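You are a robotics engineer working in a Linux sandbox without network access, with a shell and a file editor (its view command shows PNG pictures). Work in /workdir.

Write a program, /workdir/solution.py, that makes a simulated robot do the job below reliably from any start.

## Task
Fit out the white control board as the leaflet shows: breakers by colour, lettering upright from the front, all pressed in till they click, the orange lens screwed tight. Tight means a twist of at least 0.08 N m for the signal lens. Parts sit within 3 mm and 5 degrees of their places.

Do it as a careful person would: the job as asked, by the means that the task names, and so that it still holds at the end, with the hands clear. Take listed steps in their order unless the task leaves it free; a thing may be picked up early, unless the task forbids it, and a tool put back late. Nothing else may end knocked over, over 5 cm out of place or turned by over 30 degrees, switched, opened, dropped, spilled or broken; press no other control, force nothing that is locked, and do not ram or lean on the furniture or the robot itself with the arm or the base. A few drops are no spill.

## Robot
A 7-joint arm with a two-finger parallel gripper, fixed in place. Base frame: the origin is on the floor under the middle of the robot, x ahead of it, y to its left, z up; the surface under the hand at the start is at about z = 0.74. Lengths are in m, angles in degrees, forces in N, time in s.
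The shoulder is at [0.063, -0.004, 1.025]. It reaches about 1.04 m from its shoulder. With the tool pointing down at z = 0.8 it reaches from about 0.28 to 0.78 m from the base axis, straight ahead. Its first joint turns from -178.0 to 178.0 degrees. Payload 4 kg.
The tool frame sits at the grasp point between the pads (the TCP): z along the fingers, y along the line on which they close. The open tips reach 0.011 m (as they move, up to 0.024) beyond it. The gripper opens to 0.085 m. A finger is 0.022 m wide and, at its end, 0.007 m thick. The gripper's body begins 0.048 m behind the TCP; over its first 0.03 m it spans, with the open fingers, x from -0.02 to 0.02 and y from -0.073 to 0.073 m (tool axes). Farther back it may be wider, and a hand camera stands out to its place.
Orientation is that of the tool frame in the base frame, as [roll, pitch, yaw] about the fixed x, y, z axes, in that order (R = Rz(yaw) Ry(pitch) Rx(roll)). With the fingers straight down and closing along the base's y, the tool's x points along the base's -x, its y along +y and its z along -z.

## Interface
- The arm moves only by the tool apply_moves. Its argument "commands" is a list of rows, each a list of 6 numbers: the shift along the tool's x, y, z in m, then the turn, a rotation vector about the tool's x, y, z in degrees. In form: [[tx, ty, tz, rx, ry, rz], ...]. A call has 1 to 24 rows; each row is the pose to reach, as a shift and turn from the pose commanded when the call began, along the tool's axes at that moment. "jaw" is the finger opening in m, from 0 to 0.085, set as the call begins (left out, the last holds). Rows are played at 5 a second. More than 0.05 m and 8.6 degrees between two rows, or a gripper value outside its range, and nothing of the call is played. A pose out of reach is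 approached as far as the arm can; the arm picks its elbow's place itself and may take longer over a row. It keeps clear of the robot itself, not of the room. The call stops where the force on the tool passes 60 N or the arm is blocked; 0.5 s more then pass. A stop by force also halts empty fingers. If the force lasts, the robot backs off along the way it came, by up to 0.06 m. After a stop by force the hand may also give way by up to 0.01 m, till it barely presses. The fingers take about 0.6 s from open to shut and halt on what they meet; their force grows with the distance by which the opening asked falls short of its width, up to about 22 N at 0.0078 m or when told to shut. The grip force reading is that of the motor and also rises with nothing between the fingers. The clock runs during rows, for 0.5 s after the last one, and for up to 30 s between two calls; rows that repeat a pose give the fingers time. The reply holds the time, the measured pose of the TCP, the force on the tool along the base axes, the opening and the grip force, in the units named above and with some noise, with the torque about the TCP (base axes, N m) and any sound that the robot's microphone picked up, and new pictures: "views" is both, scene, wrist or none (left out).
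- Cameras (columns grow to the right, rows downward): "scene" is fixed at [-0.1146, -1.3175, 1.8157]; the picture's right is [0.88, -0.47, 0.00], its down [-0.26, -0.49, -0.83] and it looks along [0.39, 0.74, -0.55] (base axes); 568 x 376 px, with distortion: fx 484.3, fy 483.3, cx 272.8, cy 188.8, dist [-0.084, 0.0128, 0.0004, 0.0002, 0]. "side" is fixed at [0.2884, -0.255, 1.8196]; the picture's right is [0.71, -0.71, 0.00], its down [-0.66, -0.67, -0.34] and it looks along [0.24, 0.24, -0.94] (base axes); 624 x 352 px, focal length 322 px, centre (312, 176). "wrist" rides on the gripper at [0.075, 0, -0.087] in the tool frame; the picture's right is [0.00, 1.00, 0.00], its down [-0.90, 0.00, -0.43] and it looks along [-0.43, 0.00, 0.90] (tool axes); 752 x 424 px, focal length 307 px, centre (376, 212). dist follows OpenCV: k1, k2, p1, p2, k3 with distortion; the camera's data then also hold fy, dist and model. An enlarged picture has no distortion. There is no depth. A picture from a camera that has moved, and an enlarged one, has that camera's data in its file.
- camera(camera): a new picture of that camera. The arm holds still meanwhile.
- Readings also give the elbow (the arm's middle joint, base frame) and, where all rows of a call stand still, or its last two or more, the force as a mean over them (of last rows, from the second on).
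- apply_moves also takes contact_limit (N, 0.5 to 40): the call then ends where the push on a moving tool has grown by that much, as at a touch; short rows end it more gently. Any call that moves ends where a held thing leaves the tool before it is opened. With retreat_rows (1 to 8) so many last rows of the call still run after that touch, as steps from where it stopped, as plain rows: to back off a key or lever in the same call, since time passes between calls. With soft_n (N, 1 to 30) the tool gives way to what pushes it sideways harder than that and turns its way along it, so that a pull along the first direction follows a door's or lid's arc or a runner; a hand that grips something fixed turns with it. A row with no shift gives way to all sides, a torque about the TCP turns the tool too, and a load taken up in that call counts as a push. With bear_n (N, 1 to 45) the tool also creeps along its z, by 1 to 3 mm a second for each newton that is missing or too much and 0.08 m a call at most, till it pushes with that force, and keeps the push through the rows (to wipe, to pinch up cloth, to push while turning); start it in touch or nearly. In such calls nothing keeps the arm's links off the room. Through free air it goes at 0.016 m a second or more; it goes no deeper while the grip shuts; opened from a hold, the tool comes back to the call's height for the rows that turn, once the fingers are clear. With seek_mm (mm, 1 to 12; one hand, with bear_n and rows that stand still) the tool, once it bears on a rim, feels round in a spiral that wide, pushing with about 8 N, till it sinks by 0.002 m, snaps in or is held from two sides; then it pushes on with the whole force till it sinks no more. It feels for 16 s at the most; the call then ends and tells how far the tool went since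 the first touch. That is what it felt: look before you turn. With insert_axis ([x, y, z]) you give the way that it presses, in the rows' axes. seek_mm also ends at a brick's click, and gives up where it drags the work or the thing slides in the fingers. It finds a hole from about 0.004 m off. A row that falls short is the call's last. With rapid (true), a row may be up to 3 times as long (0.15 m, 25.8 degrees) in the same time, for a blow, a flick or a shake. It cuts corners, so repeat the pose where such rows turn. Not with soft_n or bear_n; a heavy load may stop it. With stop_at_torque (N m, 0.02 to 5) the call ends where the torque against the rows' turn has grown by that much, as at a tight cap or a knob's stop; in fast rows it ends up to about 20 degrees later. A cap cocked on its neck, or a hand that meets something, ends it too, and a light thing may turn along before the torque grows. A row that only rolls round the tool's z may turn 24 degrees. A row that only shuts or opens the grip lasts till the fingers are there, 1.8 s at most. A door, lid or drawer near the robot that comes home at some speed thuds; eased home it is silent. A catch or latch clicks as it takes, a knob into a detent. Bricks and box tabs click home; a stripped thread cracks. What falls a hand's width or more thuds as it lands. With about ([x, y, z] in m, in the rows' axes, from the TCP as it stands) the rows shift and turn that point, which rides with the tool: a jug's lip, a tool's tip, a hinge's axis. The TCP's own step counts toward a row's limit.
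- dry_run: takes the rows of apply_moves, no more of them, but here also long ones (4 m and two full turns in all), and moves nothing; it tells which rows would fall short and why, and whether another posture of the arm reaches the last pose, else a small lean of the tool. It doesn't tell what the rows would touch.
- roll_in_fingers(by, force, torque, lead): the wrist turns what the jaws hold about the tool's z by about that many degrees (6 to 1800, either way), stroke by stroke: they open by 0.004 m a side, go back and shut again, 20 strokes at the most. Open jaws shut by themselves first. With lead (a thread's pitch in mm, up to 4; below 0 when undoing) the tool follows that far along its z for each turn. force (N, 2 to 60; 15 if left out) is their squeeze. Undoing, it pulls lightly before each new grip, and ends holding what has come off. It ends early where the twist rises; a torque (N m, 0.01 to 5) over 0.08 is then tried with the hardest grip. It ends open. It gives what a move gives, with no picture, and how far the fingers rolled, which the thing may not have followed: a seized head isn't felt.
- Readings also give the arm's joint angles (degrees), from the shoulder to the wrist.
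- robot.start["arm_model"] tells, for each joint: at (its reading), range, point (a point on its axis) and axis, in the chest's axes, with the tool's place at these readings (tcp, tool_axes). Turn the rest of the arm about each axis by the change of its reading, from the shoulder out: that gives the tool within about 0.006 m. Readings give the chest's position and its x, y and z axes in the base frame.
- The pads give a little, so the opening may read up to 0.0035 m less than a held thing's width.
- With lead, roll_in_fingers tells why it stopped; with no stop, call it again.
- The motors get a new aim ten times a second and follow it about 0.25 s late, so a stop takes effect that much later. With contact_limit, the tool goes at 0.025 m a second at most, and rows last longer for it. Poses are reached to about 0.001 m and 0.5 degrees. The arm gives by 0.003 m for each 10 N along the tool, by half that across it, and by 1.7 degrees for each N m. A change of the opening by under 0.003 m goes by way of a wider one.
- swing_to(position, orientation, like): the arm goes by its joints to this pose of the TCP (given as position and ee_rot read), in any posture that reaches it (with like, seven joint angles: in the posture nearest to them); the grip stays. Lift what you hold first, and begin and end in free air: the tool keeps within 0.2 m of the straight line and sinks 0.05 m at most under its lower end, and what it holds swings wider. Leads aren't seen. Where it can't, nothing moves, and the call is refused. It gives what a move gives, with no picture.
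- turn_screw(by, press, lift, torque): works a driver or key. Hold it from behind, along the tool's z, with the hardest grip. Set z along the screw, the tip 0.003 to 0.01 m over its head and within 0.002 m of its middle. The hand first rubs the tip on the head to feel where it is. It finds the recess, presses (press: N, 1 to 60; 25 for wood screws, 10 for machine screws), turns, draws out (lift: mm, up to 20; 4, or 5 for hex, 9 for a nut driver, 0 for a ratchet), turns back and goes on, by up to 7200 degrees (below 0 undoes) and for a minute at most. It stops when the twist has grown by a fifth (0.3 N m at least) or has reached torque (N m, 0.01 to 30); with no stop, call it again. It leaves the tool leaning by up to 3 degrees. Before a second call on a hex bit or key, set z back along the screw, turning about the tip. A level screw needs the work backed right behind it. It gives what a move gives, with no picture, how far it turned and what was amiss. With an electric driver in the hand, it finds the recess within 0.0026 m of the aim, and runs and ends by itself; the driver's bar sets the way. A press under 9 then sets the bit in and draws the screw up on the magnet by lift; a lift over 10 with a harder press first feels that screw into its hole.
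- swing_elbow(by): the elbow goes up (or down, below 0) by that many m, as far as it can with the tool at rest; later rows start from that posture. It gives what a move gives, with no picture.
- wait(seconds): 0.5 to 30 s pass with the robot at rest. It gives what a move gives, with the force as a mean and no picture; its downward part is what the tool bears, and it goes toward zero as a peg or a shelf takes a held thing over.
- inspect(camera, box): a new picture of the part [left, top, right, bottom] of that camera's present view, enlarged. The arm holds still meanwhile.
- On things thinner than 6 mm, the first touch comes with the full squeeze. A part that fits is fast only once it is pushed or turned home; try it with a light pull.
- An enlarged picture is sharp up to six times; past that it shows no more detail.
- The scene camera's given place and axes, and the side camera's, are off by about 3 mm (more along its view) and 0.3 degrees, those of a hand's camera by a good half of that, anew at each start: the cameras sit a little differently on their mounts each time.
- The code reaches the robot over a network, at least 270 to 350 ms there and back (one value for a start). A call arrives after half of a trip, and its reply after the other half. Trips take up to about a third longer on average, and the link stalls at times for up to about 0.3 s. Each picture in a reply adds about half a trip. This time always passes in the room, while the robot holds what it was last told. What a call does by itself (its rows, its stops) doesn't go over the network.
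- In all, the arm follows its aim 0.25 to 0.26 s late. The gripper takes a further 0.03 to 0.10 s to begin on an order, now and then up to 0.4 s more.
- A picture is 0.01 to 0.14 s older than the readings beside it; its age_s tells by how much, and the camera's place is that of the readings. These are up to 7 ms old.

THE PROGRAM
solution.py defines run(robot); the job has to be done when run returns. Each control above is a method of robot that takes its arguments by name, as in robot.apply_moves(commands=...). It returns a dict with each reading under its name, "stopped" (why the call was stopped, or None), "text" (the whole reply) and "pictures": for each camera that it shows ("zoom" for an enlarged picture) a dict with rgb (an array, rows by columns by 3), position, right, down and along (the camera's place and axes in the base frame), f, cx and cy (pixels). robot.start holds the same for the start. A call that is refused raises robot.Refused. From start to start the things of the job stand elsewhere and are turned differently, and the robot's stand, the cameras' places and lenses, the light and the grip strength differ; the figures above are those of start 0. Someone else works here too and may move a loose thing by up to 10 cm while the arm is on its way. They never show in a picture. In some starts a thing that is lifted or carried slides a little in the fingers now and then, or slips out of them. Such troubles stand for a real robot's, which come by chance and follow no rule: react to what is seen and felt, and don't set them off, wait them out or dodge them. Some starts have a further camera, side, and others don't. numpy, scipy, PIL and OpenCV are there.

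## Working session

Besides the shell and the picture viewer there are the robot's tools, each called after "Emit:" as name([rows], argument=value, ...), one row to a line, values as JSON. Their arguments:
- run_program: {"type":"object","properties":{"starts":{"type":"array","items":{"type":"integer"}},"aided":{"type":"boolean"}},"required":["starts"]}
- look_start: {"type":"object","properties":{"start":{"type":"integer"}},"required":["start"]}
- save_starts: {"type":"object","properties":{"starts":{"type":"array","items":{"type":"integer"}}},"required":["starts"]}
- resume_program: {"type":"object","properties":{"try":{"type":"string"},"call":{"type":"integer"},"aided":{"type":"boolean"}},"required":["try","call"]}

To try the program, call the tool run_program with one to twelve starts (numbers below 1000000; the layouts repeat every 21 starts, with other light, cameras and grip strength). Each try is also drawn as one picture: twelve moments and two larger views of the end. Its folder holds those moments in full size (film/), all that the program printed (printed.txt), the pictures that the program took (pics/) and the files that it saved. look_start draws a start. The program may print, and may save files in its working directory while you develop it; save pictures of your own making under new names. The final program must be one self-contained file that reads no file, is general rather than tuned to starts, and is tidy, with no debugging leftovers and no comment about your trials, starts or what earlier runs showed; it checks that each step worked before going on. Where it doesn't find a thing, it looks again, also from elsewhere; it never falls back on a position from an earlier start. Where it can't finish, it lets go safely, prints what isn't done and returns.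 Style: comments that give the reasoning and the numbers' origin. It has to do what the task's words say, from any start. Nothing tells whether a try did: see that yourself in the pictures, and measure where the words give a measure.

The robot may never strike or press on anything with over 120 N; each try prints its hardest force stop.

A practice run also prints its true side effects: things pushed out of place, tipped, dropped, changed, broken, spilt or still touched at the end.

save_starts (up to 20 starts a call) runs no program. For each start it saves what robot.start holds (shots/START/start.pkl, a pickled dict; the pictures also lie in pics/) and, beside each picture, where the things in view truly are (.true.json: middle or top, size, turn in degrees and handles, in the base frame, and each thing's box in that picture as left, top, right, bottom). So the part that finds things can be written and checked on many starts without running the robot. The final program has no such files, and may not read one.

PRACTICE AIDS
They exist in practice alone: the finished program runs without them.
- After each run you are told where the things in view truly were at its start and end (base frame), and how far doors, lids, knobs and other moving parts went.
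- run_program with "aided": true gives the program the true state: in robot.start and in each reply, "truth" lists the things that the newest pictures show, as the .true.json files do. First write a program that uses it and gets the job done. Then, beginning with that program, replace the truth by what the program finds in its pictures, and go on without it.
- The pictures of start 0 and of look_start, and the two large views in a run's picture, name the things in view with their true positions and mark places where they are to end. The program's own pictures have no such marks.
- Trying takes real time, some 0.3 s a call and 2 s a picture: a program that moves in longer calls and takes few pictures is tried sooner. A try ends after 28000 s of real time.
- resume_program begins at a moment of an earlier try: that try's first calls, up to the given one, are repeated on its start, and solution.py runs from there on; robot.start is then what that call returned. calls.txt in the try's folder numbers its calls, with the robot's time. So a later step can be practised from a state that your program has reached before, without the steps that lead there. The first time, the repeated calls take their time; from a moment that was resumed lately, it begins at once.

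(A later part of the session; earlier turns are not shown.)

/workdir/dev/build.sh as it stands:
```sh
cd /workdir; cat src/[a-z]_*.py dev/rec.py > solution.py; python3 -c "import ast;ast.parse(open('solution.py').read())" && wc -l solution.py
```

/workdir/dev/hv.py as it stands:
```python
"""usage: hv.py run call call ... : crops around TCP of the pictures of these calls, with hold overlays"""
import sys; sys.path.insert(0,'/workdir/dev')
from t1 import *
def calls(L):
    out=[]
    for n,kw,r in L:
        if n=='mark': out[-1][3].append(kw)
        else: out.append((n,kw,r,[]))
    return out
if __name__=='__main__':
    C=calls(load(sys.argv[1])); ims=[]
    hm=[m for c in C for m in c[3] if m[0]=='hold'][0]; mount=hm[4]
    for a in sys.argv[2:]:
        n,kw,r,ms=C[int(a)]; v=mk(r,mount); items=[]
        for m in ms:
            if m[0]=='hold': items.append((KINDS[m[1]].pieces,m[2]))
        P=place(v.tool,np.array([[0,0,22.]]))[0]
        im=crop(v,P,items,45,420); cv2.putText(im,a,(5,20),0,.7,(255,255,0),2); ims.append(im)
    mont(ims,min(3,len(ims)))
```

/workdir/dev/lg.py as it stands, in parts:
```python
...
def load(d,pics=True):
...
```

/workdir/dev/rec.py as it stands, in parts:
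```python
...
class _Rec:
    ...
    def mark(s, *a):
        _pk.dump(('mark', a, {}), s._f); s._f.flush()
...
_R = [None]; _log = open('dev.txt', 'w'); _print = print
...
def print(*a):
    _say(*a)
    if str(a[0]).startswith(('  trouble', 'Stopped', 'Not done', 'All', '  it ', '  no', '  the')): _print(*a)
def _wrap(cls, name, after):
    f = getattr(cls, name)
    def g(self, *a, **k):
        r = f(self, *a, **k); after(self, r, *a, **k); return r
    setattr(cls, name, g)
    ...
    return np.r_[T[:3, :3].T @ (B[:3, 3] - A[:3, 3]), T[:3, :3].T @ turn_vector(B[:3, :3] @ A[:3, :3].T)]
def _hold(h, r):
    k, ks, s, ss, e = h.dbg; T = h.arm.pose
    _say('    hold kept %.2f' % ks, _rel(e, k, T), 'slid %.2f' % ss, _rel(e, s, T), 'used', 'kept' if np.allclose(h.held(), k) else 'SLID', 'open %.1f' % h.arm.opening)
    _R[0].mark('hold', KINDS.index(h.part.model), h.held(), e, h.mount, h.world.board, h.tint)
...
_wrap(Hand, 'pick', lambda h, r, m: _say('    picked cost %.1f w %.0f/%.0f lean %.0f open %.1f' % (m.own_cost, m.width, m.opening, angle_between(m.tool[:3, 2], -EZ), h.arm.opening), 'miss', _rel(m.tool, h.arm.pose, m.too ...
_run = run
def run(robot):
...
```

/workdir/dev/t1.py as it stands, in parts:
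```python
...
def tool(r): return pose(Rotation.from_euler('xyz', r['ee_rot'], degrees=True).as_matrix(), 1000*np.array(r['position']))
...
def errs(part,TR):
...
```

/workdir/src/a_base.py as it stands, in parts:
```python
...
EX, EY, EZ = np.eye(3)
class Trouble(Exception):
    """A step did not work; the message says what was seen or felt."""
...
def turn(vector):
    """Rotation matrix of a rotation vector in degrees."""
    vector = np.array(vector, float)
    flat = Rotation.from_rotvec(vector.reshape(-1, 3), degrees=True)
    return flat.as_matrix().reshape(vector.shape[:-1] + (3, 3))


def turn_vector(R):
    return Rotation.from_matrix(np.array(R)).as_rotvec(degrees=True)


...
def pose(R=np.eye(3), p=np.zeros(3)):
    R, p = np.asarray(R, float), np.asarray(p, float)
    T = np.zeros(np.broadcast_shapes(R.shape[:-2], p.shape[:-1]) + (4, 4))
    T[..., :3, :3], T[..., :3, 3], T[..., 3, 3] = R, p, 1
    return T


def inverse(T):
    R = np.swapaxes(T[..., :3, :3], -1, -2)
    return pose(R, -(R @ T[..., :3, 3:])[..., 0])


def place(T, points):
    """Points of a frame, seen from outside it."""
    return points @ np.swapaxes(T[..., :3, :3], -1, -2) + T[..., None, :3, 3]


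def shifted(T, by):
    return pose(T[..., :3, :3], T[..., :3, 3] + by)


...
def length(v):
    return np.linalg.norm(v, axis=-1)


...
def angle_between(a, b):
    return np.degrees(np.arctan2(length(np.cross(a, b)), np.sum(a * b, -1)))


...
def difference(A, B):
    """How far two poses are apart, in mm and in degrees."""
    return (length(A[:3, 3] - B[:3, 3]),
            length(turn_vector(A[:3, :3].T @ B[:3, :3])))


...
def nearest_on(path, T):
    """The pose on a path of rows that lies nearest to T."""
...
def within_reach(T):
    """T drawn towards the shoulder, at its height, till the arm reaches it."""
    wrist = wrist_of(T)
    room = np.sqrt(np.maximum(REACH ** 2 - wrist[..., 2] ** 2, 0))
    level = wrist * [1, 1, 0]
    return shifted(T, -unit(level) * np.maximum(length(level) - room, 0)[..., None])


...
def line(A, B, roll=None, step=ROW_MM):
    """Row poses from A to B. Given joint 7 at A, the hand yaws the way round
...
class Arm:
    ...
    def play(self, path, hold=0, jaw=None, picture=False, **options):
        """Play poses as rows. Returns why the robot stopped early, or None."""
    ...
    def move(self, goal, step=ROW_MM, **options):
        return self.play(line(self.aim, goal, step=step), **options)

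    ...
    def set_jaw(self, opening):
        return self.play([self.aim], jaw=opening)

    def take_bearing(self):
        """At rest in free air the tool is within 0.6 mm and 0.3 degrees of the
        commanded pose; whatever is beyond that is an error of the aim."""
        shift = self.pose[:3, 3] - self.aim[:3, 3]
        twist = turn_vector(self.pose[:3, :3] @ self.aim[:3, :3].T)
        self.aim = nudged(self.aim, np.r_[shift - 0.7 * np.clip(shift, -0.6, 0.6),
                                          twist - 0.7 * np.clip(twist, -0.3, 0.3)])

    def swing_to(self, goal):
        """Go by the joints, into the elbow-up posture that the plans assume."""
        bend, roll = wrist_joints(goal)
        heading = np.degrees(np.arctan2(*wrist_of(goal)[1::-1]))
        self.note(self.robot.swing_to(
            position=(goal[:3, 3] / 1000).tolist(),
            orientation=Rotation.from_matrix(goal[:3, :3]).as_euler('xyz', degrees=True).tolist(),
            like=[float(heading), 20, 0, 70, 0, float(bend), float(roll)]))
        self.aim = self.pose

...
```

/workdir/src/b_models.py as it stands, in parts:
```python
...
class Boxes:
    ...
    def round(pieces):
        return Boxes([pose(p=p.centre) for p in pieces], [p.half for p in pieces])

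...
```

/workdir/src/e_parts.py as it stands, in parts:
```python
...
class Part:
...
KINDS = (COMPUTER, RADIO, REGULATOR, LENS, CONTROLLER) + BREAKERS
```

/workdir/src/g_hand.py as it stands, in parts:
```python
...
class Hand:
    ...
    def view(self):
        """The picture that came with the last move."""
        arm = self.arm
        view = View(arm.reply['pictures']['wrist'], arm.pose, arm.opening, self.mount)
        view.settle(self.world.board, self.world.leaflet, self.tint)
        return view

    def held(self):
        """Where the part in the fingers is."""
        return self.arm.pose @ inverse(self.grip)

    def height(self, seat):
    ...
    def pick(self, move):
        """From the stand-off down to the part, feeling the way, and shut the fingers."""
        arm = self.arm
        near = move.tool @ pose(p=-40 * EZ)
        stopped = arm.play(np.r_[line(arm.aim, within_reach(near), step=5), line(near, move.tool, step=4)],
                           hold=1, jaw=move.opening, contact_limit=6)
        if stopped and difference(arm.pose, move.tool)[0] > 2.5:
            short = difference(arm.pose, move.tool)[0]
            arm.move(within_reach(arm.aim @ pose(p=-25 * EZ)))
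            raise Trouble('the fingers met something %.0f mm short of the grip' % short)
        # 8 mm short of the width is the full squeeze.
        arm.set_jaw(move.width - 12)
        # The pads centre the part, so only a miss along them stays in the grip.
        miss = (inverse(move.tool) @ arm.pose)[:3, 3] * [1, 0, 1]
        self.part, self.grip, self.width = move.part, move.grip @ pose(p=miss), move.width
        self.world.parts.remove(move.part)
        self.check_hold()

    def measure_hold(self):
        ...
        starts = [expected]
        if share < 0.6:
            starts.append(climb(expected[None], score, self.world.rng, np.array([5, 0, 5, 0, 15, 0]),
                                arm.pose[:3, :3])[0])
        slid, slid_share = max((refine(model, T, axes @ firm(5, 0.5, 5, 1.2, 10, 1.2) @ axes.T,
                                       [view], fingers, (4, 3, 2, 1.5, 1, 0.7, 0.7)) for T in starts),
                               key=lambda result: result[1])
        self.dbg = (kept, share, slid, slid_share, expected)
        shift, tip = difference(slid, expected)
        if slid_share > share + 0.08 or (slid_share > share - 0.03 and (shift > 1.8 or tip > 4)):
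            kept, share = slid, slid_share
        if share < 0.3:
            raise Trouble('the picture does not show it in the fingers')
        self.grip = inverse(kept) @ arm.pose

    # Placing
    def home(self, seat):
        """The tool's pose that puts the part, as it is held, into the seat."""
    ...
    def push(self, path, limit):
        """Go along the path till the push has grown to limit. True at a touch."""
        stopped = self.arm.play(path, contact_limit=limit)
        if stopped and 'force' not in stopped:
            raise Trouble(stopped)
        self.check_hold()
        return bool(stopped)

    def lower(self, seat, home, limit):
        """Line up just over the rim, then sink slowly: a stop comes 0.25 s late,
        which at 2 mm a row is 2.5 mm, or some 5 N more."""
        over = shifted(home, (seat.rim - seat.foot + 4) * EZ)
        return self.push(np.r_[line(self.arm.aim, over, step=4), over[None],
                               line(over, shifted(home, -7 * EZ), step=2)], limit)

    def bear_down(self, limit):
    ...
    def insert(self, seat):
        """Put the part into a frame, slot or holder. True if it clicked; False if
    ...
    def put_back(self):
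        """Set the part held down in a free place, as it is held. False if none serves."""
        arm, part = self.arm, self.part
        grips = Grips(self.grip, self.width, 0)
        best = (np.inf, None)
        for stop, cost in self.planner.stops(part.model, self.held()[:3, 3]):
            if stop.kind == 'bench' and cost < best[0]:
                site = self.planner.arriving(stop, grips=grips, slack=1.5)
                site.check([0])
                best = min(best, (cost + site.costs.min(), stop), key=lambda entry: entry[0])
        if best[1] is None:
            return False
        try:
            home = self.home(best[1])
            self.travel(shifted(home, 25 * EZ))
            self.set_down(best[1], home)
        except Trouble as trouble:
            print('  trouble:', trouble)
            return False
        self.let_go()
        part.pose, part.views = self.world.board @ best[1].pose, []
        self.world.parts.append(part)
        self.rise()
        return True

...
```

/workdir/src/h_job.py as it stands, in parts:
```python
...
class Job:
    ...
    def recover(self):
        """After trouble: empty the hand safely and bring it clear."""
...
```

View /workdir/m.png

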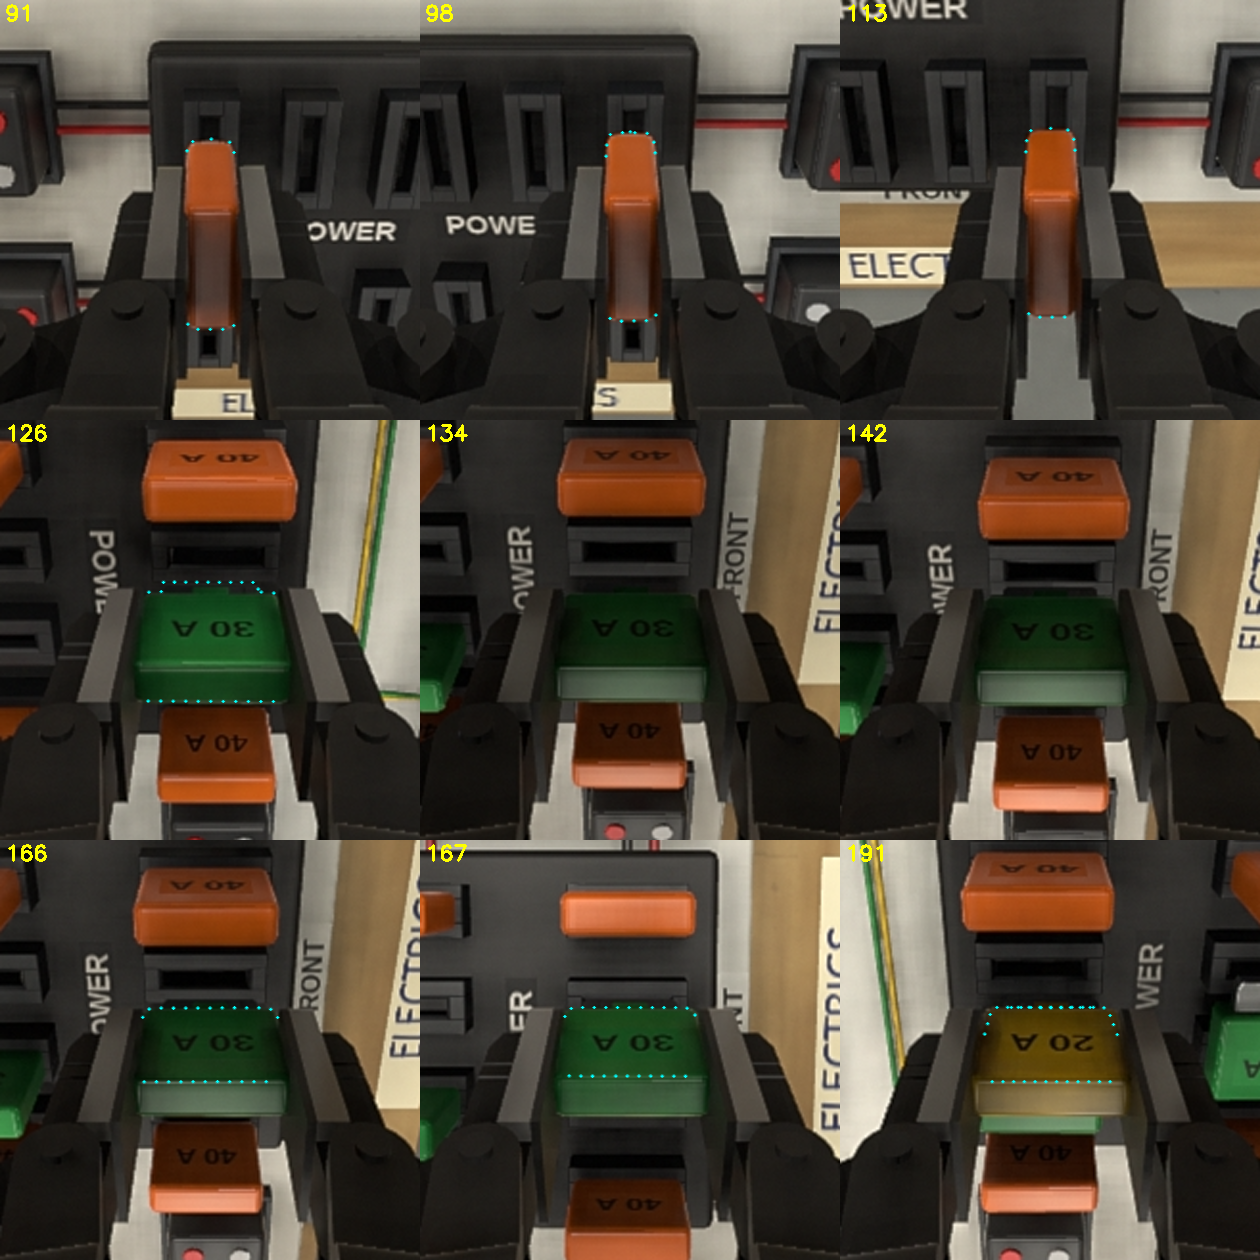

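```bash
cd /workdir && cat > dev/aim.py <<'E'
import sys; sys.path.insert(0,'/workdir/dev')
from hv import *
C=calls(load(sys.argv[1],False)); a,b=int(sys.argv[2]),int(sys.argv[3])
cmd=tool(C[0][2])
for i,(n,kw,r,_) in enumerate(C[1:],1):
    T=tool(r)
    if n=='apply_moves':
        rows=np.array(kw['commands']); P=cmd@pose(turn(rows[:,3:]),rows[:,:3]*1000); old=cmd; cmd=P[-1]
        if r.get('stopped'):
            cmd=nearest_on(np.r_[old[None],P],T) if "on the row's line" in r['stopped'] else T
    else: cmd=T; rows=[]
    if a<=i<b: print(i,'%.0f'%r['time'],n[:8],len(rows),{k:v for k,v in kw.items() if k in('contact_limit','stop_at_torque','jaw','bear_n','by')},T[:3,3].round(0),'err',(T[:3,3]-cmd[:3,3]).round(1),turn_vector(T[:3,:3]@cmd[:3,:3].T).round(1),'S' if r.get('stopped') else '')
E
python dev/aim.py 42 7 100; python - <<'E'
import sys; sys.path.insert(0,'/workdir/dev')
from hv import *
C=calls(load('42',False))
for i in (13,53,54,59,65): print(i,C[i][2]['text'])
E
```

```text
7 26 apply_mo 14 {} [607. -24. 996.] err [-1.1  1.7 -0.2] [ 0. -0.  0.] 
8 28 apply_mo 8 {} [ 608. -275. 1011.] err [-1.2  0.1 -1.6] [0.2 0.1 0.1] 
9 50 apply_mo 19 {'jaw': 0.085} [670. 372. 871.] err [-2.3  0.  -0.2] [-0.   0.3 -0. ] 
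10 56 apply_mo 21 {'contact_limit': 6, 'jaw': 0.07} [681. 380. 781.] err [-2.   1.5 -0.6] [-0.1  0.4  0.1] 
11 57 apply_mo 1 {'jaw': 0.044} [681. 380. 782.] err [-2.   1.6 -0.2] [-0.   0.3  0.1] 
12 61 apply_mo 14 {} [708. 129. 808.] err [ 0.3 -0.  -1.7] [ 0.  -0.   0.1] 
13 65 apply_mo 13 {'contact_limit': 8} [706. 130. 790.] err [ 0.1  0.4 -0. ] [0.1 0.3 0.1] S
14 66 apply_mo 1 {'jaw': 0.06309999999999999} [704. 130. 790.] err [-2.1  0.3  0.1] [0.1 0.3 0.1] 
15 67 apply_mo 1 {} [705. 130. 836.] err [-1.   0.9  0.8] [0.1 0.2 0.1] 
16 72 apply_mo 16 {'jaw': 0.085} [ 459. -436.  854.] err [ 1.4  0.6 -1.7] [0.2 0.3 0.2] 
17 78 apply_mo 20 {'contact_limit': 6, 'jaw': 0.046} [ 474. -413.  778.] err [ 0.5  1.1 -0.9] [0.1 0.  0.1] 
18 80 apply_mo 1 {'jaw': 0.02} [ 474. -413.  778.] err [ 0.5  0.9 -0.7] [0.1 0.  0.1] 
19 85 apply_mo 22 {} [706.  43. 814.] err [0.  1.9 0.5] [0.1 0.1 0.1] 
20 88 apply_mo 13 {'contact_limit': 8} [706.  42. 794.] err [ 0.3  1.5 -0. ] [ 0.4  0.1 -0. ] S
21 90 apply_mo 1 {'jaw': 0.039} [705.  41. 794.] err [-0.9  0.9  0.2] [ 0.4  0.1 -0. ] 
22 91 apply_mo 1 {} [704.  40. 839.] err [-1.6 -0.5 -0.5] [ 0.4 -0.  -0. ] 
23 96 apply_mo 21 {'jaw': 0.085} [ 739. -252.  873.] err [-1.2  1.3  0. ] [0.  0.3 0. ] 
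24 102 apply_mo 23 {'contact_limit': 6, 'jaw': 0.058} [ 748. -263.  783.] err [ 0.1  1.2 -0.3] [-0.1  0.3 -0.2] 
25 104 apply_mo 1 {'jaw': 0.032} [ 747. -264.  784.] err [-0.3  0.2  0. ] [-0.1  0.3 -0.2] 
26 107 apply_mo 12 {} [706. -41. 813.] err [-1.3  1.   1.2] [0.1 0.3 0.1] 
27 110 apply_mo 13 {'contact_limit': 8} [706. -40. 792.] err [-1.   1.7 -0. ] [0.1 0.5 0.1] S
28 112 apply_mo 1 {'jaw': 0.051} [707. -41. 792.] err [-0.2  1.2 -0.1] [-0.1 -0.   0.1] 
29 113 apply_mo 1 {} [706. -41. 837.] err [-1.2  0.5  0.3] [-0.1 -0.1  0.2] 
30 117 apply_mo 11 {'jaw': 0.085} [ 664. -334.  877.] err [-1.3  0.7 -1.6] [0.  0.3 0. ] 
31 123 apply_mo 21 {'contact_limit': 6, 'jaw': 0.04593685530970469} [ 665. -334.  790.] err [-0.9  0.1 -0.2] [-0.1  0.3  0. ] 
32 124 apply_mo 1 {'jaw': 0.01993685530970469} [ 665. -334.  791.] err [-0.7 -0.1  0.9] [-0.   0.2  0. ] 
33 130 apply_mo 24 {} [ 704. -132.  843.] err [-1.6  1.8 -0.6] [0.2 0.1 0.1] 
34 132 apply_mo 4 {} [ 704. -132.  840.] err [-1.9  1.6  0.1] [ 0.2  0.1 -0.1] 
35 136 apply_mo 16 {'contact_limit': 3} [ 706. -133.  815.] err [-0.8  0.8 -0. ] [ 0.4  0.3 -0.2] S
36 141 apply_mo 24 {'stop_at_torque': 0.15} [ 706. -133.  814.] err [-1.7  1.7  1.4] [0.  0.3 0. ] 
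37 145 apply_mo 16 {'stop_at_torque': 0.15} [ 705. -133.  813.] err [-0.9  1.2  1.9] [0.2 0.1 0. ] 
38 147 apply_mo 1 {'jaw': 0.03893685530970469} [ 705. -133.  813.] err [-0.9  1.2  1.8] [0.2 0.1 0.1] 
39 153 apply_mo 24 {} [ 706. -134.  804.] err [-1.1  0.2  0.7] [-0.2  0.   0.2] 
40 157 apply_mo 18 {} [ 706. -134.  804.] err [-1.2  0.2  0.6] [0.1 0.1 0.2] 
41 158 apply_mo 1 {'jaw': 0.01993685530970469} [ 706. -134.  804.] err [-0.8  0.9  1.2] [ 0.2 -0.   0.2] 
42 164 apply_mo 24 {'stop_at_torque': 0.15} [ 705. -133.  803.] err [-1.9  1.6  1.3] [0.2 0.4 0. ] 
43 168 apply_mo 16 {'stop_at_torque': 0.15} [ 707. -133.  802.] err [-0.5  1.5  1.7] [ 0.2  0.  -0.1] 
44 169 apply_mo 1 {'jaw': 0.03893685530970469} [ 706. -134.  801.] err [-1.2  0.3  0.7] [ 0.2  0.  -0.1] 
45 175 apply_mo 24 {} [ 706. -134.  802.] err [-1.4  0.4 -0.3] [-0.2  0.   0.2] 
46 180 apply_mo 18 {} [ 707. -134.  803.] err [-0.7 -0.1  0.9] [0.3 0.3 0.1] 
47 181 apply_mo 1 {'jaw': 0.01993685530970469} [ 706. -134.  803.] err [-0.9  0.9  0.7] [0.1 0.1 0.1] 
48 184 apply_mo 24 {'stop_at_torque': 0.15} [ 706. -134.  802.] err [0. 0. 0.] [0. 0. 0.] S
49 186 apply_mo 3 {} [ 706. -134.  802.] err [ 0.   0.  -0.1] [ 0.  -0.   0.7] 
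50 187 apply_mo 3 {} [ 706. -134.  802.] err [ 0.1  0.  -0.1] [-0.   0.   1.1] 
51 188 apply_mo 1 {'jaw': 0.039} [ 706. -134.  802.] err [ 0.1  0.  -0.1] [ 0.  -0.   0.6] 
52 190 apply_mo 1 {} [ 705. -133.  844.] err [-0.7  0.8 -2.9] [ 0.  -0.   0.6] 
53 195 apply_mo 12 {'jaw': 0.085} [612. 283. 876.] err [-1.3  0.1  1.4] [ 0.1 -0.2  0.5] 
54 201 apply_mo 23 {'contact_limit': 6, 'jaw': 0.048} [610. 283. 783.] err [-3.7 -0.1 -0.6] [ 0.1 -0.2  0.8] 
55 202 apply_mo 1 {'jaw': 0.022} [610. 283. 783.] err [-3.6 -0.1 -0.4] [ 0.2 -0.2  0.3] 
56 207 apply_mo 19 {} [609. 128. 809.] err [-3.  -0.9 -0.9] [ 0.1 -0.3  0.4] 
57 211 apply_mo 13 {'contact_limit': 8} [612. 129. 791.] err [-2.1 -0.6  0. ] [ 0.  -0.1  0.5] S
58 212 apply_mo 1 {'jaw': 0.041} [612. 129. 791.] err [-2.1 -0.6  0.1] [ 0.  -0.1  0.5] 
59 213 apply_mo 1 {} [611. 130. 837.] err [-2.9  0.2  0.3] [ 0.  -0.1  0.5] 
60 215 swing_el 0 {'by': 0.3} [612. 130. 836.] err [0. 0. 0.] [0. 0. 0.] 
61 219 apply_mo 14 {'jaw': 0.085} [ 714. -371.  869.] err [ 0.7 -1.2  1.4] [ 0.  -0.1  0. ] 
62 225 apply_mo 23 {'contact_limit': 6, 'jaw': 0.048} [ 748. -369.  784.] err [ 0.6 -1.7  0.7] [ 0.1 -0.1  0.1] 
63 226 apply_mo 1 {'jaw': 0.022} [ 748. -369.  784.] err [ 0.6 -1.6  0.6] [ 0.1 -0.1  0.1] 
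64 232 apply_mo 22 {} [ 614. -101.  811.] err [ 2.6  0.4 -0.4] [-0.1 -0.   0.1] 
65 235 apply_mo 13 {'contact_limit': 8} [ 610. -103.  798.] err [ 1.1 -1.  -0. ] [-0.1  0.   0.1] S
66 237 apply_mo 8 {} [ 610. -102.  810.] err [ 0.8 -0.3 -2.2] [-0.   0.   0.1] 
67 241 apply_mo 13 {'contact_limit': 8} [ 612. -103.  796.] err [ 1.5 -0.4 -0. ] [ 0.1 -0.2  0.3] S
68 250 apply_mo 3 {'bear_n': 10} [ 612. -102.  792.] err [0. 0. 0.] [0. 0. 0.] S
69 252 apply_mo 1 {'jaw': 0.0412} [ 612. -102.  792.] err [ 0.   0.  -0.1] [0. 0. 0.] 
70 253 apply_mo 1 {} [ 612. -102.  839.] err [-0.2  0.6  1.5] [ 0.1 -0.1  0. ] 
71 256 swing_el 0 {'by': 0.3} [ 612. -103.  838.] err [0. 0. 0.] [0. 0. 0.] 
72 260 apply_mo 16 {'jaw': 0.085} [581. 363. 875.] err [1.  0.9 0.1] [ 0.2 -0.1  0. ] 
73 266 apply_mo 22 {'contact_limit': 6, 'jaw': 0.048} [579. 361. 785.] err [-0.3 -0.5  0.2] [ 0.3 -0.1 -0. ] 
74 268 apply_mo 1 {'jaw': 0.022} [579. 361. 785.] err [-0.4 -0.3  0.3] [ 0.3 -0.1 -0. ] 
75 272 apply_mo 17 {} [545. 133. 814.] err [-0.2  2.5  0.6] [-0.   0.4 -0.2] 
76 275 apply_mo 13 {'contact_limit': 8} [546. 130. 793.] err [0.5 1.8 0. ] [ 0.   0.2 -0.1] S
77 277 apply_mo 1 {'jaw': 0.041} [546. 129. 794.] err [0.3 0.3 0.9] [-0.1  0.2 -0.1] 
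78 278 apply_mo 1 {} [548. 128. 838.] err [ 2.3 -1.1  0.1] [0.1 0.1 0. ] 
79 280 swing_el 0 {'by': 0.3} [548. 127. 838.] err [0. 0. 0.] [0. 0. 0.] 
80 286 apply_mo 23 {'jaw': 0.085} [ 656. -408.  873.] err [-1.4  2.4  2.2] [-0.3 -0.   0. ] 
81 292 apply_mo 22 {'contact_limit': 6, 'jaw': 0.048} [ 664. -420.  782.] err [-0.9  1.4  1.8] [ 0.2 -0.1  0. ] 
82 293 apply_mo 1 {'jaw': 0.022} [ 664. -419.  782.] err [-0.9  1.5  2. ] [ 0.1 -0.1  0. ] 
83 297 apply_mo 14 {} [ 545. -106.  813.] err [-2.   1.2  0.4] [ 0.1 -0.3 -0.1] 
84 301 apply_mo 13 {'contact_limit': 8} [ 546. -105.  794.] err [-1.3  1.5  0. ] [-0.1  0.2 -0.1] S
85 302 apply_mo 1 {'jaw': 0.041299999999999996} [ 546. -106.  794.] err [-1.5  1.3 -0.1] [-0.1  0.2 -0.1] 
86 303 apply_mo 1 {} [ 546. -106.  840.] err [-1.1  1.   0.5] [-0.1 -0.2  0. ] 
87 305 swing_el 0 {'by': 0.3} [ 546. -106.  839.] err [0. 0. 0.] [0. 0. 0.] 
88 309 apply_mo 14 {'jaw': 0.085} [510. 247. 883.] err [-2.4  1.3  1.4] [-0.1  0.3  0.1] 
89 316 apply_mo 23 {'contact_limit': 6, 'jaw': 0.024} [514. 245. 790.] err [-0.6  0.2 -0.2] [-0.2 -0.1  0.1] 
90 317 apply_mo 1 {'jaw': 0.0} [514. 245. 791.] err [-0.4  0.1  0.1] [-0.2 -0.1  0. ] 
91 320 apply_mo 12 {} [613.  49. 832.] err [-0.3  1.4  0. ] [-0.1 -0.2  0.2] 
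92 324 apply_mo 14 {'contact_limit': 8} [610.  49. 811.] err [0.4 0.9 0. ] [-0.1  1.2  0.2] S
93 325 apply_mo 1 {'jaw': 0.017} [610.  48. 811.] err [-0.3 -0.  -0.2] [-0.1  0.1  0.2] 
94 326 apply_mo 1 {} [610.  48. 858.] err [0.  0.4 1.5] [-0.1 -0.   0.1] 
95 329 apply_mo 9 {'jaw': 0.085} [ 512. -225.  882.] err [-0.5  1.3  1. ] [ 0.2 -0.1  0.2] 
96 336 apply_mo 23 {'contact_limit': 6, 'jaw': 0.024} [ 512. -226.  791.] err [-0.3  0.6 -0.5] [ 0.2 -0.1  0.1] 
97 337 apply_mo 1 {'jaw': 0.0} [ 512. -226.  791.] err [-0.1  0.6 -0.3] [ 0.2 -0.1  0.1] 
98 340 apply_mo 12 {} [612. -28. 832.] err [1.1 2.6 0.3] [ 0.2 -0.   0.2] 
99 344 apply_mo 14 {'contact_limit': 8} [607. -29. 812.] err [ 0.7  1.9 -0. ] [ 0.1 -0.1  0.2] S
13 time: 64.8
position: [0.7059, 0.1298, 0.7898]
ee_rot: [-180.0, -7.4, 90.1]
force: [3.0, -0.8, 0.2]
moment: [-0.03, -0.01, 0.02]
opening: 0.0561
grasp_force: 39.0
joint angles: [-3.5, 64.6, -31.0, 53.4, 22.5, 65.9, 70.1]
elbow: [0.4383, -0.0308, 1.206]
joints allow a turn about the tool's z of: [280.0, -120.0]
chest position: [0.0, -0.0001, 1.0247]
chest axes: [[1.0, 0.0, -0.0001], [0.0, 1.0, 0.0], [0.0001, 0.0, 1.0]]
heard: snap
stopped in row 13: the force on the tool changed by as much as was asked; the commanded pose now lies on the row's line, as far along as the tool got
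53 time: 194.6
position: [0.6115, 0.2831, 0.8763]
ee_rot: [-179.9, -0.1, -3.3]
force: [0.6, 0.2, -0.5]
mean force: [-0.1, 0.12, 0.24]
moment: [0.01, 0.01, -0.01]
opening: 0.085
grasp_force: 0.1
joint angles: [25.8, 50.4, -2.9, 59.6, 2.4, 69.8, -31.8]
elbow: [0.3522, 0.1378, 1.2924]
joints allow a turn about the tool's z of: [160.0, -230.0]
chest position: [-0.0001, -0.0001, 1.0247]
chest axes: [[1.0, 0.0, 0.0], [0.0, 1.0, 0.0], [0.0, 0.0, 1.0]]
54 time: 200.9
position: [0.6099, 0.2828, 0.7831]
ee_rot: [180.0, -0.1, -3.3]
force: [0.9, -0.3, 0.5]
moment: [0.0, 0.01, 0.0]
opening: 0.048
grasp_force: 0.0
joint angles: [25.9, 56.5, -2.5, 65.2, 2.5, 58.3, -32.0]
elbow: [0.379, 0.1463, 1.2566]
joints allow a turn about the tool's z of: [170.0, -240.0]
chest position: [-0.0001, -0.0001, 1.0247]
chest axes: [[1.0, 0.0, 0.0], [0.0, 1.0, 0.0], [0.0, 0.0, 1.0]]
59 time: 213.1
position: [0.6114, 0.1298, 0.8366]
ee_rot: [-179.9, -0.2, 90.1]
force: [0.0, -0.1, -0.4]
moment: [0.01, -0.01, 0.0]
opening: 0.0411
grasp_force: 0.1
joint angles: [-0.9, 49.3, -26.7, 76.2, 23.0, 59.9, 60.8]
elbow: [0.3767, -0.0138, 1.3029]
joints allow a turn about the tool's z of: [290.0, -140.0]
chest position: [-0.0001, -0.0001, 1.0247]
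chest axes: [[1.0, 0.0, 0.0], [0.0, 1.0, 0.0], [0.0, 0.0, 1.0]]
65 time: 234.9
position: [0.6105, -0.1029, 0.7983]
ee_rot: [180.0, -22.7, -89.9]
force: [-1.1, -0.5, -0.5]
moment: [0.0, 0.05, 0.03]
opening: 0.0342
grasp_force: 39.2
joint angles: [28.9, 59.0, 52.3, 84.6, -26.3, 51.0, -68.9]
elbow: [0.3801, 0.1713, 1.2363]
joints allow a turn about the tool's z of: [130.0, -300.0]
chest position: [-0.0001, -0.0001, 1.0247]
chest axes: [[1.0, 0.0, 0.0], [0.0, 1.0, 0.0], [0.0, 0.0, 1.0]]
stopped in row 10: the force on the tool changed by as much as was asked; the commanded pose now lies on the row's line, as far along as the tool got
```

```bash
cd /workdir && python - <<'E'
import sys; sys.path.insert(0,'/workdir/dev')
from hv import *
C=calls(load('42',False))
print([t for t in C[126][2]['truth'] if 'green' in t['name']])
for i,(n,kw,r,ms) in enumerate(C):
    for m in ms:
        if m[0]=='hold':
            M=KINDS[m[1]]
            t,e,dy,dt=errs(Part(M,m[2],[]),r['truth']); t,e2,dy2,dt2=errs(Part(M,m[3],[]),r['truth']); R=tool(r)[:3,:3]
            print(i,M.name,'used',(R.T@e).round(1),'%.1f %.1f'%(dy,dt),' expected',(R.T@e2).round(1),'%.1f %.1f'%(dy2,dt2), t['tilt'])
E
```

```text
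[{'name': 'green breaker', 'centre': [0.512, -0.265, 0.77], 'size': [0.01, 0.03, 0.034], 'yaw': -90.0, 'tilt': 0, 'foot_top_z': [0.753, 0.787]}, {'name': 'green breaker', 'centre': [0.608, 0.02, 0.81], 'size': [0.01, 0.03, 0.034], 'yaw': -90.0, 'tilt': 0, 'foot_top_z': [0.793, 0.827]}]
12 computer used [-0.7  0.   1. ] 0.0 0.2  expected [-0.8  0.   1.2] 0.1 0.1 0
19 regulator used [ 0.3 -0.5  1. ] 0.3 0.7  expected [ 0.1 -0.5  0.4] 0.0 0.0 0
26 radio used [-0.5  0.5  1.5] 0.1 0.3  expected [-0.6  0.4  1.6] -0.0 0.1 0
34 signal lens used [-0.2 -0.5  1. ] 0.0 0.6  expected [-0.3 -0.5  1.1] 0.0 0.2 0
56 speed controller used [-0.1 -0.1  0.6] 0.1 0.4  expected [-0.  -0.2  0.7] 0.1 0.3 0
64 speed controller used [-0.5 -0.   1.5] 0.1 0.0  expected [-0.5 -0.   1.2] 0.1 0.1 0
66 speed controller used [ 2.  -0.6 -1.7] 0.5 4.3  expected [-0.1 -0.2  1.1] 0.1 0.0 0
75 speed controller used [-0.4 -0.2  1. ] -0.1 0.8  expected [-0.2 -0.2  1. ] -0.2 0.4 0
83 speed controller used [-0.5  0.3  1.6] -0.1 -0.8  expected [-0.7  0.3  1.5] -0.1 -0.6 1
91 orange breaker used [ 1.4 -0.4  0.3] 0.1 3.1  expected [ 0.5 -0.4  1.8] 0.2 0.3 0
98 orange breaker used [ 0.8 -0.3  0.1] 0.3 4.0  expected [-0.4 -0.3  1.3] 0.1 0.2 0
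106 orange breaker used [0.8 0.2 0.4] -0.1 2.8  expected [0.2 0.2 1.6] -0.2 0.1 0
113 orange breaker used [ 1.3 -0.2  0.5] 0.1 2.3  expected [ 0.8 -0.1  2.4] 0.0 -1.0 1
115 orange breaker used [ 1.5 -0.2 -0.7] -0.2 -2.6  expected [ 0.9 -0.2  0.2] 0.1 -3.8 4
126 green breaker used [0.  0.4 1.7] -0.1 0.3  expected [0.2 0.4 1.7] 0.1 0.1 0
166 green breaker used [ 0.9 -0.2  4.7] -0.0 19.6  expected [ 0.1 -0.1  1.4] 0.1 0.1 0
167 green breaker used [-1.6 -0.5  8.2] -0.1 -18.5  expected [ 0.4 -0.6  4.4] -0.0 -19.9 20
191 yellow breaker used [-7.8 -0.2 17.5] -0.3 12.7  expected [ 0.2 -0.4  1.3] 0.0 -0.9 1
192 yellow breaker used [-5.6 -0.3 13.9] -0.1 -11.4  expected [-7.9  0.1 17.4] -0.0 -12.8 13
```

```bash
cd /workdir && python - <<'E'
import re
def sub(f,a,b):
    s=open(f).read(); assert s.count(a)==1,(f,a,s.count(a)); open(f,'w').write(s.replace(a,b))
s=open('src/a_base.py').read()
i=s.index('    def take_bearing'); j=s.index('    def swing_to')
s=s[:i]+'''    def take_bearing(self):
        """Friction leaves the tool up to 1.5 mm off the commanded pose, by much the
        same as long as it keeps its direction. Counting the next rows from where it
        truly is takes that error out."""
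        self.aim = self.pose

'''+s[j:]
open('src/a_base.py','w').write(s)
sub('src/g_hand.py','''        near = move.tool @ pose(p=-40 * EZ)
        stopped = arm.play(np.r_[line(arm.aim, within_reach(near), step=5), line(near, move.tool, step=4)],
                           hold=1, jaw=move.opening, contact_limit=6)
''','''        stopped = arm.move(within_reach(move.tool @ pose(p=-50 * EZ)), step=20, jaw=move.opening)
        for back in (28, 0):
            if not stopped:
                arm.take_bearing()
                stopped = arm.move(within_reach(move.tool @ pose(p=-back * EZ)), step=4.5, contact_limit=6)
''')
sub('src/g_hand.py','''        arm.set_jaw(move.width - 12)
        # The pads''','''        arm.play([arm.aim], jaw=move.width - 12, picture=True)
        # The pads''')
sub('src/g_hand.py','''        over = shifted(home, (seat.rim - seat.foot + 4) * EZ)
        return self.push(np.r_[line(self.arm.aim, over, step=4), over[None],
                               line(over, shifted(home, -7 * EZ), step=2)], limit)
''','''        arm = self.arm
        for above in (9, 5.5, 3.5, 2.5, 1.5):
            if self.push(line(arm.aim, shifted(home, (seat.rim - seat.foot + above) * EZ), step=3), limit):
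                return True
            arm.take_bearing()
            if above < 6 and length(arm.pose[:2, 3] - home[:2, 3]) < (2 if seat.kind == 'bench' else 0.35):
                break
        return self.push(line(arm.aim, shifted(home, -7 * EZ), step=2), limit)
''')
sub('src/g_hand.py','''        shift, tip = difference(slid, expected)
        if slid_share > share + 0.08 or (slid_share > share - 0.03 and (shift > 1.8 or tip > 4)):
            kept, share = slid, slid_share
        if share < 0.3:
            raise Trouble('the picture does not show it in the fingers')
        self.grip = inverse(kept) @ arm.pose
''','')
sub('src/h_job.py','''                print('  trouble:', trouble)
                self.recover()
''','''                print('  trouble:', trouble)
                self.recover()
                if 'no grip' in str(trouble):
                    return False
''')
sub('dev/rec.py',"""'used', 'kept' if np.allclose(h.held(), k) else 'SLID', 'open %.1f' % h.arm.opening)""",
"""'used', 'exp' if np.allclose(h.held(), e) else 'kept' if np.allclose(h.held(), k) else 'SLID', 'open %.1f' % h.arm.opening, _true(h))""")
sub('dev/rec.py',"def _hold(h, r):","""def _true(h):
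    tr = _R[0].truth
    if not tr: return ''
    m = h.part.model; P = h.held(); mid = place(P, np.array([[0, 0, (m.top + m.foot) / 2]]))[0]
    t = min(tr, key=lambda t: length(mid - 1e3 * np.array(t['centre'])))
    return 'TRUE %s tilt %d/%.0f' % (h.arm.pose[:3, :3].T @ (1e3 * np.array(t['centre']) - mid), t['tilt'], angle_between(P[:3, 2], EZ))
def _hold(h, r):""")
sub('dev/rec.py',"_run = run","""_wrap(Hand, 'pick', lambda h, r, m: _R[0].mark('pick', KINDS.index(h.part.model), h.held(), h.held(), h.mount, h.world.board, h.tint))
_run = run""")
E
bash dev/build.sh
```

```text
2089 solution.py
```

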